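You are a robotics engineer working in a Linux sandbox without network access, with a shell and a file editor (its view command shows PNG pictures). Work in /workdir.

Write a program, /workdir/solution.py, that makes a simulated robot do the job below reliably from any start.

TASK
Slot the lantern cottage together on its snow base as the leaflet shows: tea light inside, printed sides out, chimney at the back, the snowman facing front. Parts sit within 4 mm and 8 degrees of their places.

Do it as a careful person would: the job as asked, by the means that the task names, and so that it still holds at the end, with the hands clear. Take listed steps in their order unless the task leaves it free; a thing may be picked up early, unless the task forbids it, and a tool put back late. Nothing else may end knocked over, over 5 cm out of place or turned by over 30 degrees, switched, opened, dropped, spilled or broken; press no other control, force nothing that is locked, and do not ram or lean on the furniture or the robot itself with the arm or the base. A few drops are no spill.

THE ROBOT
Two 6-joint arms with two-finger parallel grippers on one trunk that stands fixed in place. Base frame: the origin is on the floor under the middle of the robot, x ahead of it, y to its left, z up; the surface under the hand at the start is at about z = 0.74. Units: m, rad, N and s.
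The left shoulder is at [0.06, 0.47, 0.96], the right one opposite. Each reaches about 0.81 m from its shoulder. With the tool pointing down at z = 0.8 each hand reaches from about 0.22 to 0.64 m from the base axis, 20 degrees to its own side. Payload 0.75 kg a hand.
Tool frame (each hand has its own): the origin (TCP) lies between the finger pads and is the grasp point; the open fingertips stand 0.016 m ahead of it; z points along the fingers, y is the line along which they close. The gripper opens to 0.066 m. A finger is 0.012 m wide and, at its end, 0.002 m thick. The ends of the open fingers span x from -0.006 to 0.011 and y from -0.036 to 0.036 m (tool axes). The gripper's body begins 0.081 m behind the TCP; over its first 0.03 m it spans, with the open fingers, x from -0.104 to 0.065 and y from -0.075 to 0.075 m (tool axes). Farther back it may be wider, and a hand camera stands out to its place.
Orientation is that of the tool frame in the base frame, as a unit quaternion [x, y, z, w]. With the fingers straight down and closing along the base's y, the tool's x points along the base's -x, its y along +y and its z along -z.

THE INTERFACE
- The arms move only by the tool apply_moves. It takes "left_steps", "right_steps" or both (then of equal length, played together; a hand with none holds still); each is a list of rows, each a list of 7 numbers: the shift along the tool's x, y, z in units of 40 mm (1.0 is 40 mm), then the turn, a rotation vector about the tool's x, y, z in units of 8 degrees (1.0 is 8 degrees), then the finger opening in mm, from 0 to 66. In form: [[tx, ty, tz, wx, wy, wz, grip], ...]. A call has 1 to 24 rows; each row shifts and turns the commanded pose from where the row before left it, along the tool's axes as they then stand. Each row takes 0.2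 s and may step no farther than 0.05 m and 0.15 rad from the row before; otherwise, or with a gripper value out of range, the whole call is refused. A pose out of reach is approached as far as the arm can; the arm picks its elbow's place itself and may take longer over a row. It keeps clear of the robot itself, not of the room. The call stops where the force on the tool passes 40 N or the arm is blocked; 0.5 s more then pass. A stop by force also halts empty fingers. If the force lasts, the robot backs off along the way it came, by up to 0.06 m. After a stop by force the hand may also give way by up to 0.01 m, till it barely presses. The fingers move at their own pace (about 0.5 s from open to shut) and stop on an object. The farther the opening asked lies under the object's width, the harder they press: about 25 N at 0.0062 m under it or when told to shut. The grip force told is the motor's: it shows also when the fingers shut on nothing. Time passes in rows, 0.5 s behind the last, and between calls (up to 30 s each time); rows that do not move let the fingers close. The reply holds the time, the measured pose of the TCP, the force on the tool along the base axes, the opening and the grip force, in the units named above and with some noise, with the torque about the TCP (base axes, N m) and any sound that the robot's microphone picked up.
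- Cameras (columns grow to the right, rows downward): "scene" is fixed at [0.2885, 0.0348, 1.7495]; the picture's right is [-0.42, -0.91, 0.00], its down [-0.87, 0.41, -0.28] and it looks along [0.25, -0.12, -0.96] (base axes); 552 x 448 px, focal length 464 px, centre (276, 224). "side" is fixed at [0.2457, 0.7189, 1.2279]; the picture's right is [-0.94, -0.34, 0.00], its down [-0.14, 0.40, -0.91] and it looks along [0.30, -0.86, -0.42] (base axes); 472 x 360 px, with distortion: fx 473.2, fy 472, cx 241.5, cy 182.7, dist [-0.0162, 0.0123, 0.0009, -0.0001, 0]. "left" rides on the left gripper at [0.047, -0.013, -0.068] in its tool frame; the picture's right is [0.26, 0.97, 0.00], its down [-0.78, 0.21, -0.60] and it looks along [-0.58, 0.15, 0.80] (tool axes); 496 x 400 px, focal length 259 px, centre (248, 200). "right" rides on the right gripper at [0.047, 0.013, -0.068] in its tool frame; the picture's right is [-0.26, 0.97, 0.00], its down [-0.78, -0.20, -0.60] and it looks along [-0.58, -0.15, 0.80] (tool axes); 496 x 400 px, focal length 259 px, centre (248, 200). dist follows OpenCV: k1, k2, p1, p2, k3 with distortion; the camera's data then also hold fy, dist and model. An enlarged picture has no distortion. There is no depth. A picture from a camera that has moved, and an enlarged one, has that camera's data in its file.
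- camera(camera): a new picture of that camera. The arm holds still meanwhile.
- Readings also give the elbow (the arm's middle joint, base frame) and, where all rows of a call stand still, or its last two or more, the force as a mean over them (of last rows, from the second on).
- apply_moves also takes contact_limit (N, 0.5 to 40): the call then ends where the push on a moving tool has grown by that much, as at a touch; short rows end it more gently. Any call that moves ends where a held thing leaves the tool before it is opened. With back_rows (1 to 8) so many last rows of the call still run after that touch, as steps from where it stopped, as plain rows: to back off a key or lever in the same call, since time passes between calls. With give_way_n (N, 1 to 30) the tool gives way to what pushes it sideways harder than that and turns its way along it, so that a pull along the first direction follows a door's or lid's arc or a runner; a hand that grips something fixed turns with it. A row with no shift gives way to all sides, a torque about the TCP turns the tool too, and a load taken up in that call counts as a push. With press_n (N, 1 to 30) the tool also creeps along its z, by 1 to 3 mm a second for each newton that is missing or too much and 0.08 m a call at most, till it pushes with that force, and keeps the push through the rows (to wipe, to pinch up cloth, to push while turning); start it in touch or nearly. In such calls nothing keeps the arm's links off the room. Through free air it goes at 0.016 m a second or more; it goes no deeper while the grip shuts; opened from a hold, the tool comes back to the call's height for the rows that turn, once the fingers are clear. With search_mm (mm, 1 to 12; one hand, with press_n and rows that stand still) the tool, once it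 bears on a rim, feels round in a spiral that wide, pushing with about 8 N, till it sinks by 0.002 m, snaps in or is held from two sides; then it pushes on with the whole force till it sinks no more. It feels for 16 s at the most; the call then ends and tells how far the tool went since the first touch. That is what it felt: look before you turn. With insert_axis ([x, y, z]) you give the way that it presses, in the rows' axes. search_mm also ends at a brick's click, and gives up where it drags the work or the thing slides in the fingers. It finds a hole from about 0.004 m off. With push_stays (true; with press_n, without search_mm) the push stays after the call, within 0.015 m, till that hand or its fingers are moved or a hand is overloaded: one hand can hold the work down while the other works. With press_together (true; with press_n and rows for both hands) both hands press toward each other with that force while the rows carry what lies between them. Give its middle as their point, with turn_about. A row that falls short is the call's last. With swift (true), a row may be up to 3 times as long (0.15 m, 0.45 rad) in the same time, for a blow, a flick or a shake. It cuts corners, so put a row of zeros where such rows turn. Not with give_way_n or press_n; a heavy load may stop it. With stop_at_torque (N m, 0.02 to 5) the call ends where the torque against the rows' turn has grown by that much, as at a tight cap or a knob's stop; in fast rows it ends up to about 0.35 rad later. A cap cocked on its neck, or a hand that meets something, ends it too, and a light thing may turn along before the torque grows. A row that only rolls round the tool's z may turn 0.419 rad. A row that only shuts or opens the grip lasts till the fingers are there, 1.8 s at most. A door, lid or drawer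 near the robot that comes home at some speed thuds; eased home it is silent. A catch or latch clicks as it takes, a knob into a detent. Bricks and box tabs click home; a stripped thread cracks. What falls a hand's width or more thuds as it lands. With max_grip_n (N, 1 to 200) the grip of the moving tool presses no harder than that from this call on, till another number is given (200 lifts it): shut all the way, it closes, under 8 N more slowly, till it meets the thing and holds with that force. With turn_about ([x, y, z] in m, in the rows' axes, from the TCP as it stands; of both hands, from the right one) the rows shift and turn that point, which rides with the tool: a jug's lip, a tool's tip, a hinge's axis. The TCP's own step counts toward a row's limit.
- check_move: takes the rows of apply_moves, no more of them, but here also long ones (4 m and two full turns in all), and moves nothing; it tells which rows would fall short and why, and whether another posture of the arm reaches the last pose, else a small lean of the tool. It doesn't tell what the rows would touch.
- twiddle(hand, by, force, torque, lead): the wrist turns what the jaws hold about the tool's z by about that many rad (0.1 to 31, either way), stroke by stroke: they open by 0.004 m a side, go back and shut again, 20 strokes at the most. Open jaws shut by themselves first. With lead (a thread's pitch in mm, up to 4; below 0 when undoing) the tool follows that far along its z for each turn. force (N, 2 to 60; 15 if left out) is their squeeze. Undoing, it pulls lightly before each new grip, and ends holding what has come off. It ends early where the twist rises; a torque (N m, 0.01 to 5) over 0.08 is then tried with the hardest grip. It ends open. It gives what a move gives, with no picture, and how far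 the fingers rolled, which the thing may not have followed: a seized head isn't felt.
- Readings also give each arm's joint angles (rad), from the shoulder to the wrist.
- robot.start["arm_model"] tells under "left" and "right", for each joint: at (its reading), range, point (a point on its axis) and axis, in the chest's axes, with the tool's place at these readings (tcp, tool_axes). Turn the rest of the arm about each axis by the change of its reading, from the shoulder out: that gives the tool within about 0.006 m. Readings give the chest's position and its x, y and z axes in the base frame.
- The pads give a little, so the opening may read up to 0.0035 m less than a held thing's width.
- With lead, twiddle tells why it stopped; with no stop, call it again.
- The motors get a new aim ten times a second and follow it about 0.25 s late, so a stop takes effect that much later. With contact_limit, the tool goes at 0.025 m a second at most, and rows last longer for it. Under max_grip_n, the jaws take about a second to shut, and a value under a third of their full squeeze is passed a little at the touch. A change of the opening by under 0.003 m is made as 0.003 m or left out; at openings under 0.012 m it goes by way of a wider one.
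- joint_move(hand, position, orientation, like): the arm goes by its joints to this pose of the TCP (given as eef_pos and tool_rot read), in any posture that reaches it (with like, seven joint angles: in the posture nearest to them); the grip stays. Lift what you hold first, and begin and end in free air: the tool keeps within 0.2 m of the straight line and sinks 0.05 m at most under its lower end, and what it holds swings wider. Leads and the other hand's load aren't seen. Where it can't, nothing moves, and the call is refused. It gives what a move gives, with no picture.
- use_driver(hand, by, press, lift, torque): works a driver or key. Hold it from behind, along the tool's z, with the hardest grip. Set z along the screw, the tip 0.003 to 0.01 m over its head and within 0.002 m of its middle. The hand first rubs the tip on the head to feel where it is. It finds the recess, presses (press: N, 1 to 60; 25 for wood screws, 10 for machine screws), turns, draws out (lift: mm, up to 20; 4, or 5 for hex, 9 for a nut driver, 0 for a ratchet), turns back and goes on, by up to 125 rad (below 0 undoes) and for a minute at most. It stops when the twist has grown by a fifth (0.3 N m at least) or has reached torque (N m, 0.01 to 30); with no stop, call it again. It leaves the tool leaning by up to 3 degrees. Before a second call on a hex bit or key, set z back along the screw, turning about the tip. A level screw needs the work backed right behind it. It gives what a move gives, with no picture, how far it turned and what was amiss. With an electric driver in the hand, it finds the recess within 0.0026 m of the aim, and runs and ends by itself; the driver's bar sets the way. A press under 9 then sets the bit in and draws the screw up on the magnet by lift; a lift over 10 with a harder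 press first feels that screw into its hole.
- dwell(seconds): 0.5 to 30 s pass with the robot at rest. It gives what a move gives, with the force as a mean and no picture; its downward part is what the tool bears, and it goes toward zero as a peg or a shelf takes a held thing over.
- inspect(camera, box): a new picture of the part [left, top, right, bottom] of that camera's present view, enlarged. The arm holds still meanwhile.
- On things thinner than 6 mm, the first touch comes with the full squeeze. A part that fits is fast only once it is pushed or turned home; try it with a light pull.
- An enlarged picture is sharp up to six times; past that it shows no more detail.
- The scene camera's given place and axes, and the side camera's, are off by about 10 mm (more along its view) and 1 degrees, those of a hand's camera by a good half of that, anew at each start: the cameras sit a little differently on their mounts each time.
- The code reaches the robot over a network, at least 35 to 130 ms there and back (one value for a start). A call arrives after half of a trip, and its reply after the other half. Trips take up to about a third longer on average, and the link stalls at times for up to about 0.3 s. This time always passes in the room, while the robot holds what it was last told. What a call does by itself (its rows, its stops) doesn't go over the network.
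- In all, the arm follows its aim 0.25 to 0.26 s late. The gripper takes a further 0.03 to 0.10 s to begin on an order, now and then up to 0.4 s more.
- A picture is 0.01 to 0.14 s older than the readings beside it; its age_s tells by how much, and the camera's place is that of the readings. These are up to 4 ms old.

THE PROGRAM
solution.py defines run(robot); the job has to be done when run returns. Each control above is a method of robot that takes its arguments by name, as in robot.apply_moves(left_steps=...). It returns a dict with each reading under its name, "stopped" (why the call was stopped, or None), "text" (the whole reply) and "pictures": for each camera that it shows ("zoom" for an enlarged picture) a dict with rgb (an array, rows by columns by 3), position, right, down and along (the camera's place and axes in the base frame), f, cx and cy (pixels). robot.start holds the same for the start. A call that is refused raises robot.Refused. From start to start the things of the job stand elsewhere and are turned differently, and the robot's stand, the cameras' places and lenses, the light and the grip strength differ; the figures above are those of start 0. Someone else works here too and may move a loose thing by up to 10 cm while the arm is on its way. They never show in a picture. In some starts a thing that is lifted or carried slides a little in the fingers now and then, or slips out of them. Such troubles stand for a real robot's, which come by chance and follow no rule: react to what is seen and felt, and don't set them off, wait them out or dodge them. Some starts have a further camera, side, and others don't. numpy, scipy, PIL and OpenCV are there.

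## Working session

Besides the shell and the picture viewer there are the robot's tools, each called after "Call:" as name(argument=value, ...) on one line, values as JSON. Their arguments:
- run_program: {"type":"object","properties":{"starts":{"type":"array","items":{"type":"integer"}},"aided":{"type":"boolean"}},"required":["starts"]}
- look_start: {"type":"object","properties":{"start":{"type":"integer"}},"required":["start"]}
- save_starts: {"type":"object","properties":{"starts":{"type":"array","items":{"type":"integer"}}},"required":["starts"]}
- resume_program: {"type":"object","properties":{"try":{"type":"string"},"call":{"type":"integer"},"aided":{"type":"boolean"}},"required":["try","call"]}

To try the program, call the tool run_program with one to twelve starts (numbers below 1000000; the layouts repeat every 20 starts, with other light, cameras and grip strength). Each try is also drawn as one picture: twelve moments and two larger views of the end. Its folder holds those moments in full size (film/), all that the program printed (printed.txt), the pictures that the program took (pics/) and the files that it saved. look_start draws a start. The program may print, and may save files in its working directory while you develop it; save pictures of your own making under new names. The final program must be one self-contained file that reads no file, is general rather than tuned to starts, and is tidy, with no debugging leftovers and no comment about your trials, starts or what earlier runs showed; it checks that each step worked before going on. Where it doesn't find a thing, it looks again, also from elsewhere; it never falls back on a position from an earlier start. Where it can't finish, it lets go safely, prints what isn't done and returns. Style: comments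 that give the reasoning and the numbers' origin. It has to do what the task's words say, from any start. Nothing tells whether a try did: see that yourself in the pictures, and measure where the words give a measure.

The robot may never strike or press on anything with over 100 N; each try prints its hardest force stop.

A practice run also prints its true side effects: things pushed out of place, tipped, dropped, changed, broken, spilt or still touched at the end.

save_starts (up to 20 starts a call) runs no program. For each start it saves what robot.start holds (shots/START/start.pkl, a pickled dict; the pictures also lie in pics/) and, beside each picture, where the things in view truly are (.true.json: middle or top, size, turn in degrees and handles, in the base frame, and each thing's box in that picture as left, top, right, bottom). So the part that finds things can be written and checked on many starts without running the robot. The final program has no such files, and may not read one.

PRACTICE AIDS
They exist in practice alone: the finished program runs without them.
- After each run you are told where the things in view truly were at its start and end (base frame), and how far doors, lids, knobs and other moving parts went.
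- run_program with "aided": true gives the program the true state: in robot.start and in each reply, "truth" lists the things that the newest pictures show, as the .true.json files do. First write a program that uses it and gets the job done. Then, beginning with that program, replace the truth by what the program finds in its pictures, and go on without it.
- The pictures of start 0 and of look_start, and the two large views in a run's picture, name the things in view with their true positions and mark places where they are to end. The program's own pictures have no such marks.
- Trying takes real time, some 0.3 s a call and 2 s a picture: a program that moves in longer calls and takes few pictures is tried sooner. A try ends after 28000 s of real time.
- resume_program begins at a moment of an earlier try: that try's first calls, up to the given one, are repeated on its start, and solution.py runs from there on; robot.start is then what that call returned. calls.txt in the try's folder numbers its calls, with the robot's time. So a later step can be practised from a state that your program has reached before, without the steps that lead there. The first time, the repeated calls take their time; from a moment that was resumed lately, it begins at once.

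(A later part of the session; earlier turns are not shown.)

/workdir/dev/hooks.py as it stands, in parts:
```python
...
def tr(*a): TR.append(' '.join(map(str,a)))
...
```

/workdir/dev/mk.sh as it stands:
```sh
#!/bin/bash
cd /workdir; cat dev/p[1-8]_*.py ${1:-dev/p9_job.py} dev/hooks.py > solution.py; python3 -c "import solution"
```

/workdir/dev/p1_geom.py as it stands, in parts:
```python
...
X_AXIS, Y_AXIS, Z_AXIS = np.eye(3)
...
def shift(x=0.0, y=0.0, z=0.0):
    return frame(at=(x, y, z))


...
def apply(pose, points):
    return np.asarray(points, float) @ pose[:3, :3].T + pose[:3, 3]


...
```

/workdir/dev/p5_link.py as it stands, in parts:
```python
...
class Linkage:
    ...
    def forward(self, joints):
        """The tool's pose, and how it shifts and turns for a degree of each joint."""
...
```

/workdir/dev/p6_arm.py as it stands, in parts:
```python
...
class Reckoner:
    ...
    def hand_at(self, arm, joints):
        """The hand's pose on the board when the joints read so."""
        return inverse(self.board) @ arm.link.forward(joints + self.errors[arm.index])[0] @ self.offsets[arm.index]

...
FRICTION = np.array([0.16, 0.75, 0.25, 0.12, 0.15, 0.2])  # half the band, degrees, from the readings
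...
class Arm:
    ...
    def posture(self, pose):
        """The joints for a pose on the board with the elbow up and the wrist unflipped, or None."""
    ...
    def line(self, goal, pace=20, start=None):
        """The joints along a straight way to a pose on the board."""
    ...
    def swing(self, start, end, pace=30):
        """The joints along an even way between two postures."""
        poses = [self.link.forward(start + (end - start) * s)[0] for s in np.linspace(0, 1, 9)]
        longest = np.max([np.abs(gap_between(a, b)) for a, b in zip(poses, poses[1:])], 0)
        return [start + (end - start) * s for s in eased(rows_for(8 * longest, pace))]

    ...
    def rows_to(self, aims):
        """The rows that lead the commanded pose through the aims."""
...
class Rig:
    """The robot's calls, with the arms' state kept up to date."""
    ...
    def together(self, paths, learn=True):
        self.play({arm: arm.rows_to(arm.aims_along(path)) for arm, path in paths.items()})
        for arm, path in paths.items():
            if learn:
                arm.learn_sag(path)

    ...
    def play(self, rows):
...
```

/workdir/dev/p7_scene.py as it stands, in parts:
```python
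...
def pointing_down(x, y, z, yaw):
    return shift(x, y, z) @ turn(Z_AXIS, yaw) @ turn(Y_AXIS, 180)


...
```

```bash
cd /workdir; cat runs/025_start*/trace.txt | cut -c1-250
```

```text
board [405.  95. 750.   0.   0.   0.]
joints [ 47.7  35.9  74.6  -0.   69.  137.8] sag [ 0.1 -0.4  0.3  0.2 -0.1 -0. ]
ramp 4 1.25 [0.24, 0.23, 0.04, -0.05, 0.34, 0.14, 0.03, 0.08] others [-0.0, 0.26, 0.05, -0.1, 1.14, 1.09]
ramp 4 0 [-0.15, -0.25, -0.05, -0.15, -0.28, -0.08, -0.18, -0.18, -0.3, 0.13, 0.03, -0.07, -0.17, -0.29] others [-0.08, 0.05, 0.23, 0.1, 1.17, 0.01]
ramp 1 1.25 [1.21, 1.09, 1.14, 1.14, 1.1, 1.0, 1.06, 1.1] others [-0.02, -0.63, 0.02, -0.13, 0.32, 0.92]
ramp 1 0 [1.28, 1.3, 1.36, 1.43, 1.48, 1.45, 1.48, 1.56, 1.58, 1.41, 1.4, 1.43] others [0.02, -0.53, -0.3, -0.09, -0.04, 0.01]
ramp 0 0 [-0.47, -0.52, -0.41, -0.42, -0.39, -0.41, -0.42, -0.47, -0.49, -0.5] others [0.5, 0.12, -0.08, 0.15, 0.19, -0.14]
ramp 0 1.25 [-0.15, -0.13, -0.2, -0.25, -0.25, -0.25] others [0.45, 0.08, -0.09, -0.11, -0.06, 1.05]
up [0.0, -0.57, 0.0, -0.0, 0.37, 0.0]
kick mean [-0.3  0.2 -0.7] sd [1.31, 0.82, 0.88] joint mean [-0.13, 0.15, -0.12, 0.25, 0.14, -0.06] sd [0.01, 0.1, 0.02, 0.11, 0.22, 0.12] drift [-0.  -0.  -0.3]
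kick2 mean [-0.1  0.4 -1.3] sd [0.59, 0.59, 0.9] joint mean [-0.16, 0.23, -0.14, 0.27, 0.11, -0.03] sd [0.01, 0.11, 0.02, 0.06, 0.13, 0.1] drift [-0.  -0.1 -0.2]
kick3 mean [-0.8  0.1 -1.9] sd [0.9, 1.17, 1.21] joint mean [-0.16, 0.37, -0.28, 0.39, 0.27, -0.02] sd [0.02, 0.15, 0.04, 0.13, 0.21, 0.12] drift [ 0.  -0.1 -0. ]
board [405.  95. 750.   0.   0.   0.]
joints [ 47.8  36.6  74.1   0.1  69.5 138. ] sag [ 0.  -0.3  0.6 -0.4 -0.4 -0.1]
ramp 4 1.25 [0.0, 0.1, -0.01, 0.01, 0.02, -0.08, -0.16, -0.2] others [-0.02, 0.1, 0.14, -0.01, 0.71, 0.58]
ramp 4 0 [-0.67, -0.47, -0.31, -0.41, -0.51, -0.08, -0.11, -0.2, -0.38, -0.46, -0.56, -0.64, 0.1, 0.0] others [0.02, 0.02, 0.12, -0.02, 1.99, 0.11]
ramp 1 1.25 [1.12, 1.1, 1.13, 1.11, 1.15, 1.14, 1.02, 1.06] others [-0.01, -0.57, 0.13, -0.15, -0.27, 0.92]
ramp 1 0 [1.24, 1.29, 1.33, 1.38, 1.36, 1.3, 1.16, 1.19, 1.24, 1.29, 1.33, 1.37] others [0.02, -0.59, -0.33, 0.03, 0.21, -0.03]
ramp 0 0 [-0.29, -0.34, -0.25, -0.24, -0.3, -0.28, -0.27, -0.1, -0.15, -0.2] others [0.63, 0.24, -0.18, 0.0, -0.04, 0.12]
ramp 0 1.25 [-0.23, -0.28, -0.25, -0.16, -0.19, -0.18] others [0.37, 0.0, 0.12, -0.1, -0.06, 1.08]
up [0.0, -0.57, 0.0, 0.0, 0.38, 0.0]
kick mean [-1.   0.4 -3.2] sd [0.9, 0.4, 0.83] joint mean [0.04, 0.24, 0.22, 0.04, -0.27, 0.09] sd [0.02, 0.11, 0.13, 0.13, 0.14, 0.22] drift [ 0.2  0.  -0.2]
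kick2 mean [ 0.   0.2 -2.9] sd [0.97, 0.7, 0.58] joint mean [-0.04, 0.33, -0.0, 0.04, -0.2, -0.03] sd [0.01, 0.14, 0.18, 0.09, 0.21, 0.07] drift [-0.   0.  -0.1]
kick3 mean [ 0.3  0.1 -2.8] sd [0.39, 0.56, 0.5] joint mean [-0.05, 0.31, 0.02, 0.04, -0.26, -0.15] sd [0.03, 0.11, 0.13, 0.12, 0.16, 0.21] drift [ 0.1  0.2 -0.1]
```

```bash
cd /workdir; cat > dev/x3.py <<'EOF'
class Job:
    def __init__(s,*a): s.parts={}; s.home=None; s.rig=Rig(*a)
    def sits(s): pass
def run(robot):
    job=Job(robot,shift(405,0,750)); rig=job.rig
    goals={rig.left:pointing_down(-6,95+60,110,90),rig.right:pointing_down(25,-173,110,90)}
    pt=np.array([0,0,70.]); rng=np.random.default_rng(0); R=lambda a: np.round(a,2).tolist()
    goals[rig.left]=pointing_down(60,170,110,90)
    rig.together({a:a.swing(a.joints,a.posture(shift(z=60)@g)) for a,g in goals.items()}); rig.together({a:a.line(g,8) for a,g in goals.items()})
    def cmd(Q): rig.play({a:a.rows_to([a.link.forward(q)[0] for q in qs]) for a,qs in Q.items()})
    def nud(a,q,place,used):
        q=q.copy()
        for _ in range(2):
            sp=[apply(rig.reckoner.hand_at(a,q+s),pt) for s in np.r_[np.zeros((1,6)),.1*np.eye(6)]]
            J=(np.array(sp[1:])-sp[0]).T/.1; q[used]+=np.linalg.pinv(J[:,used])@(place-sp[0])
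        return q
    P={a:apply(a.hand.pose,pt) for a in goals}; B={a:a.joints.copy() for a in goals}
    for a in goals: tr(a.side,a.joints,a.sag)
    trims=rng.uniform(-1.2,1.2,(10,3))
    for nm,used,least in (('134',[1,3,4],[0,0,0,.7,.7,0]),('012',[0,1,2],[.3,0,.3,0,0,0]),('123',[1,2,3],[0,0,.3,.7,0,0]),('min',[0,1,2,3,4],[.3,0,.3,.2,.2,0])):
        E={a:[] for a in goals}; D={a:[] for a in goals}; Qs={a:[] for a in goals}
        for tm in trims:
            Q={};S={};ends={}
            for a in goals:
                end=ends[a]=nud(a,B[a],P[a]+tm,used); up=nud(a,end,P[a]+tm+7*Z_AXIS,used)-end
                ru=np.copysign(np.maximum(np.abs(up),least),np.where(np.abs(up)>.05,up,1)); lead=FRICTION*np.sign(ru)*(np.abs(ru)>.01)
                Q[a]=[end+a.sag+x for x in (ru+lead,ru+lead,.4*ru-lead,-lead)]; S[a]=[Q[a][-1]-up*s for s in (.35,.7)]
            cmd(Q); at={}
            for a in goals: at[a]=apply(a.hand.pose,pt); E[a].append(at[a]-P[a]-tm); Qs[a].append(a.joints-ends[a])
            cmd(S)
            for a in goals: D[a].append(apply(a.hand.pose,pt)-at[a])
        for a in goals:
            tr(nm,a.side[0],'land',np.mean(E[a],0),R(np.std(E[a][1:],0)),'sink',np.mean(D[a],0),R(np.std(D[a],0)),'jsd',R(np.std(Qs[a][1:],0)))
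EOF
bash dev/mk.sh dev/x3.py; tail -62 runs/023_start13/trace.txt | cut -c1-170 | sed -n 1,62p | grep -v '#'
```

```text
  settle c322 True [-0.8 -0.3  0.8]
  set_grip c323 r 0 -> 2.7
seat c325 t561 short fir top [ 15.6 -88.2  14.5]
  travel c327 r to [ 12.1 -88.1 131.7] err [ 4.1 -0.5  2.5 -0.  -0.9 -0.5] t568
  settle c331 True [-0.6  0.1  1.4]
  sink c332 9.0 -> [ 15.1 -89.1  50.3] F [-0.3 -0.4  2.2]
  sink c333 9.0 -> [ 13.7 -89.6  40.2] F [-3.  -2.2  1.4]
  settle c335 True [-0.5  0.1  1.1]
  sink c336 9.0 -> [ 16.8 -88.4  29.3] F [-1.1 -1.1  1. ]
  sink c337 9.0 -> [ 15.8 -89.   20. ] F [-1.5  0.1  2.2]
  sink c338 7.0 -> [ 15.9 -88.4  14.4] F [-0.7 -0.9  3.9]
let_go c339 t581 err [-0.3  0.2 -1.  -0.1 -0.1  0.4]
  set_grip c341 r 15 -> 14.6
  sits c343 short fir top True [-0.   0.3 -0.  -0.  -0.4  0.9]
grasp c343 t585 snowman lean 15
  travel c344 r to [ -90.  -295.8   97.9] err [ 3.9  2.1  2.7  0.5 -0.7 -0.2] t591
  settle c348 True [2.4 0.1 1.7] [ 0.8 -0.8  0.3]
  set_grip c349 r 0 -> 2.0
seat c351 t601 snowman [-51.  -55.8  14.5]
  travel c352 r to [-51.1 -59.   76.7] err [ 5.5 -1.8  1.5 -0.4 -0.4  0.1] t605
  settle c357 True [-0.6 -1.  -0.2] [-0.3 -0.2  0.8]
  sink c358 9.0 -> [-51.3 -56.    8.5] F [-0.5  0.4  3.8]
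  sink c359 4.5 -> [-51.1 -55.6   6.6] F [-5.  -3.7 13.7]
let_go c359 t613 err [-0.4  0.1 -1.1 -0.  -0.5  1.5]
  set_grip c361 r 15 -> 15.0
  sits c363 snowman True [-0.6 -0.5 -0.3  0.6  0.   0.5]
grasp c363 t617 fence lean 15
  travel c364 r to [ -90.  -174.2   86.9] err [ 3.9  2.   2.2  0.5 -1.  -0.4] t621
  set_grip c367 r 0 -> 2.4
seat c369 t627 fence [-55.1  59.4  14.5]
  travel c371 r to [-55.5  63.8  66.6] err [ 2.8 -1.8 -0.5 -0.1  0.1  0.2] t634
  settle c377 True [1.1 1.1 1.6] [-0.7 -1.1  0.8] [ 0.1 -0.2 -0.1]
  sink c378 9.0 -> [-54.2  60.    9.5] F [-2.1 -4.7  3. ]
  sink c379 5.5 -> [-54.   60.1   6.1] F [-4.8 -5.1  5.2]
let_go c379 t643 err [-0.6 -0.4 -0.6 -0.  -0.1  0.4]
  set_grip c381 r 15 -> 15.3
  sits c383 fence True [-0.3 -0.2 -0.1  0.3 -0.7  0.1]
slide c383 t646 [505.7 -43.6 748.    0.   -0.1  -1. ]
  travel c385 r to [  -0. -280.   95.] err [ 1.9  3.4  2.8  0.8 -0.7  0. ] t656
  travel c388 l to [ -0. 285.  95.] err [ 1.3  1.5 -2.2  0.7 -0.   0.2] t664
  slide c400 board [502.6 -46.5 749.5  -0.1  -0.1  -0.9]
  travel c401 l to [-210.2  489.3  231.8] err [-0.6  0.5  2.4 -0.2 -1.4 -0. ] t686
  travel c402 r to [-195.4 -403.6  230.4] err [ 0.3 -0.7  4.6  0.2 -1.3 -0.2] t692
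```

Call:
run_program(starts=[13,2])

```text
start 13: the program ran to its end; ended at 103 s after 82 calls; force stops 0; side effects: none; picture: runs/026_start13/film.png
truly, at the start (base frame, m): back gable middle [0.6, 0.245, 0.807], turned -90.0 degrees; door gable middle [0.6, 0.14, 0.807], turned -90.0 degrees; side wall middle [0.52, 0.245, 0.788], turned -90.0 degrees; side wall middle [0.52, 0.15, 0.788], turned -90.0 degrees; tall fir foot middle [0.6, -0.225, 0.786], turned -90.0 degrees; tall fir top middle [0.6, -0.32, 0.801], turned -90.0 degrees; short fir foot middle [0.52, -0.225, 0.78], turned -90.0 degrees; short fir top middle [0.52, -0.32, 0.791], turned -90.0 degrees; picket fence middle [0.43, -0.23, 0.774], turned -90.0 degrees; snowman middle [0.43, -0.32, 0.783], turned -90.0 degrees; battery tea light middle [0.415, 0.125, 0.767], turned 90.0 degrees; snowy roof middle [0.42, 0.23, 0.78], turned -90.0 degrees; chimney middle [0.395, -0.11, 0.768], turned -90.0 degrees; snow base middle [0.52, -0.04, 0.759], turned -90.0 degrees; blue project board middle [0.5, -0.04, 0.751], turned -90.0 degrees
truly, at the end (base frame, m): back gable middle [0.6, 0.245, 0.807], turned -90.0 degrees; door gable middle [0.6, 0.14, 0.807], turned -90.0 degrees; side wall middle [0.52, 0.245, 0.788], turned -90.0 degrees; side wall middle [0.52, 0.15, 0.788], turned -90.0 degrees; tall fir foot middle [0.6, -0.225, 0.786], turned -90.0 degrees; tall fir top middle [0.6, -0.32, 0.801], turned -90.0 degrees; short fir foot middle [0.52, -0.225, 0.78], turned -90.0 degrees; short fir top middle [0.52, -0.32, 0.791], turned -90.0 degrees; picket fence middle [0.43, -0.23, 0.774], turned -90.0 degrees; snowman middle [0.43, -0.32, 0.783],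 turned -90.0 degrees; battery tea light middle [0.415, 0.125, 0.767], turned 90.0 degrees; snowy roof middle [0.42, 0.23, 0.78], turned -90.0 degrees; chimney middle [0.395, -0.11, 0.768], turned -90.0 degrees; blue project board middle [0.5, -0.04, 0.751], turned -90.0 degrees; snow base middle [0.52, -0.04, 0.759], turned -90.0 degrees; leaflet middle [0.791, -0.013, 0.873], turned -85.0 degrees

{'apply_moves': 205} placed 0 real 206 cpu 1 sim 103 calls 82 pics 0

start 2: the program ran to its end; ended at 104 s after 82 calls; force stops 0; side effects: none; picture: runs/026_start2/film.png
truly, at the start (base frame, m): back gable middle [0.55, 0.195, 0.807], turned -90.0 degrees; door gable middle [0.55, 0.09, 0.807], turned -90.0 degrees; side wall middle [0.47, 0.195, 0.788], turned -90.0 degrees; side wall middle [0.47, 0.1, 0.788], turned -90.0 degrees; tall fir foot middle [0.55, -0.275, 0.786], turned -90.0 degrees; tall fir top middle [0.55, -0.37, 0.801], turned -90.0 degrees; short fir foot middle [0.47, -0.275, 0.78], turned -90.0 degrees; short fir top middle [0.47, -0.37, 0.791], turned -90.0 degrees; picket fence middle [0.38, -0.28, 0.774], turned -90.0 degrees; snowman middle [0.38, -0.37, 0.783], turned -90.0 degrees; battery tea light middle [0.365, 0.075, 0.767], turned 90.0 degrees; snowy roof middle [0.37, 0.18, 0.78], turned -90.0 degrees; chimney middle [0.29, -0.15, 0.754], turned 92.0 degrees; snow base middle [0.47, -0.09, 0.759], turned -90.0 degrees; blue project board middle [0.45, -0.09, 0.751], turned -90.0 degrees
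truly, at the end (base frame, m): back gable middle [0.55, 0.195, 0.807], turned -90.0 degrees; door gable middle [0.55, 0.09, 0.807], turned -90.0 degrees; side wall middle [0.47, 0.195, 0.788], turned -90.0 degrees; side wall middle [0.47, 0.1, 0.788], turned -90.0 degrees; tall fir foot middle [0.55, -0.275, 0.786], turned -90.0 degrees; tall fir top middle [0.55, -0.37, 0.801], turned -90.0 degrees; short fir foot middle [0.47, -0.275, 0.78], turned -90.0 degrees; short fir top middle [0.47, -0.37, 0.791], turned -90.0 degrees; picket fence middle [0.38, -0.28, 0.774], turned -90.0 degrees; snowman middle [0.38, -0.37, 0.783], turned -90.0 degrees; battery tea light middle [0.365, 0.075, 0.767], turned 90.0 degrees; snowy roof middle [0.37, 0.18, 0.78], turned -90.0 degrees; chimney middle [0.29, -0.15, 0.754], turned 92.0 degrees; snow base middle [0.47, -0.09, 0.759], turned -90.0 degrees; blue project board middle [0.45, -0.09, 0.751], turned -90.0 degrees; leaflet middle [0.73, -0.04, 0.873], turned -95.0 degrees

{'apply_moves': 207} placed 0 real 208 cpu 1 sim 104 calls 82 pics 0
```

```bash
cd /workdir; cat runs/026_start*/trace.txt | cut -c1-250
```

```text
board [405.   0. 750.   0.   0.   0.]
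left [ 36.6  35.5  75.4   0.1  68.5 126.6] [ 0.  -0.2  0.2 -0.3  0.  -0. ]
right [ 38.6  30.4  84.6  -0.1  64.5 -51.5] [ 0.  -0.3  0.3  0.2  0.   0.1]
134 l land [-1.   0.3 -1.8] [1.26, 0.66, 1.03] sink [ 1.1 -0.4 -4.1] [0.69, 0.66, 1.13] jsd [0.05, 0.11, 0.03, 0.09, 0.21, 0.1]
134 r land [-1.6 -0.4 -1.1] [1.0, 1.26, 1.1] sink [ 0.7  0.2 -4.3] [1.36, 1.37, 1.65] jsd [0.03, 0.14, 0.08, 0.1, 0.25, 0.13]
012 l land [-0.7  1.2 -2.5] [0.79, 0.94, 1.23] sink [ 0.2  0.5 -5.6] [0.98, 0.96, 0.98] jsd [0.1, 0.14, 0.16, 0.1, 0.12, 0.1]
012 r land [-1.6 -1.6 -1.6] [0.53, 0.81, 0.93] sink [ 0.4 -0.2 -4.9] [0.68, 0.93, 1.23] jsd [0.1, 0.15, 0.21, 0.08, 0.12, 0.08]
123 l land [-0.5  1.3 -3.5] [0.81, 0.65, 0.91] sink [ 0.3  0.3 -4.6] [0.66, 0.69, 0.7] jsd [0.05, 0.13, 0.2, 0.09, 0.18, 0.12]
123 r land [-1.3 -1.5 -1.8] [0.29, 0.54, 0.69] sink [ 0.1 -0.5 -5.4] [0.39, 0.44, 0.82] jsd [0.02, 0.09, 0.11, 0.1, 0.1, 0.07]
min l land [ 0.2  1.4 -4.3] [0.9, 0.82, 1.02] sink [ 0.7 -0.  -4.8] [0.8, 0.77, 1.0] jsd [0.09, 0.19, 0.23, 0.07, 0.17, 0.11]
min r land [ 0.4 -1.8 -2.5] [0.68, 0.56, 0.78] sink [ 1.2  0.5 -4.5] [0.6, 0.78, 1.02] jsd [0.07, 0.18, 0.21, 0.13, 0.11, 0.11]
board [405.   0. 750.   0.   0.   0.]
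left [ 36.7  36.2  74.6  -0.1  69.  126.8] [-0.1 -0.4  0.4 -0.4 -0.2 -0.1]
right [ 38.8  30.7  84.2  -0.2  65.2 -51.2] [-0.  -0.7  0.8  0.2 -0.7  0. ]
134 l land [-2.5  0.1 -1.3] [1.03, 0.56, 1.28] sink [ 0.8  0.4 -4.7] [0.82, 0.74, 1.12] jsd [0.05, 0.15, 0.25, 0.07, 0.33, 0.12]
134 r land [-1.3 -0.6 -1.2] [1.02, 1.05, 1.25] sink [ 0.6 -0.1 -4.5] [0.85, 0.68, 1.27] jsd [0.01, 0.09, 0.21, 0.13, 0.24, 0.05]
012 l land [-1.1  0.9 -1. ] [0.51, 0.97, 0.95] sink [ 0.3  0.6 -5.6] [0.72, 0.72, 1.1] jsd [0.07, 0.11, 0.16, 0.04, 0.12, 0.14]
012 r land [-1.6 -0.8 -1.3] [0.86, 0.86, 1.39] sink [ 1.  -0.4 -5.2] [1.11, 0.65, 1.23] jsd [0.12, 0.18, 0.25, 0.05, 0.21, 0.16]
123 l land [ 0.2  2.3 -2. ] [0.93, 0.3, 0.5] sink [-0.  0. -5.] [0.87, 0.67, 1.27] jsd [0.04, 0.14, 0.28, 0.15, 0.16, 0.11]
123 r land [-0.5 -1.3 -2.4] [0.49, 0.85, 0.97] sink [ 0.3 -0.4 -5. ] [0.62, 0.8, 0.79] jsd [0.05, 0.14, 0.24, 0.12, 0.16, 0.12]
min l land [ 0.3  2.9 -2.8] [1.3, 1.04, 0.99] sink [ 1.  -0.3 -4.3] [0.97, 0.99, 1.5] jsd [0.1, 0.24, 0.36, 0.11, 0.2, 0.12]
min r land [ 0.1 -0.6 -2.9] [0.94, 1.0, 0.71] sink [ 0.9  0.3 -4.4] [0.55, 0.7, 1.08] jsd [0.1, 0.16, 0.32, 0.1, 0.26, 0.2]
```

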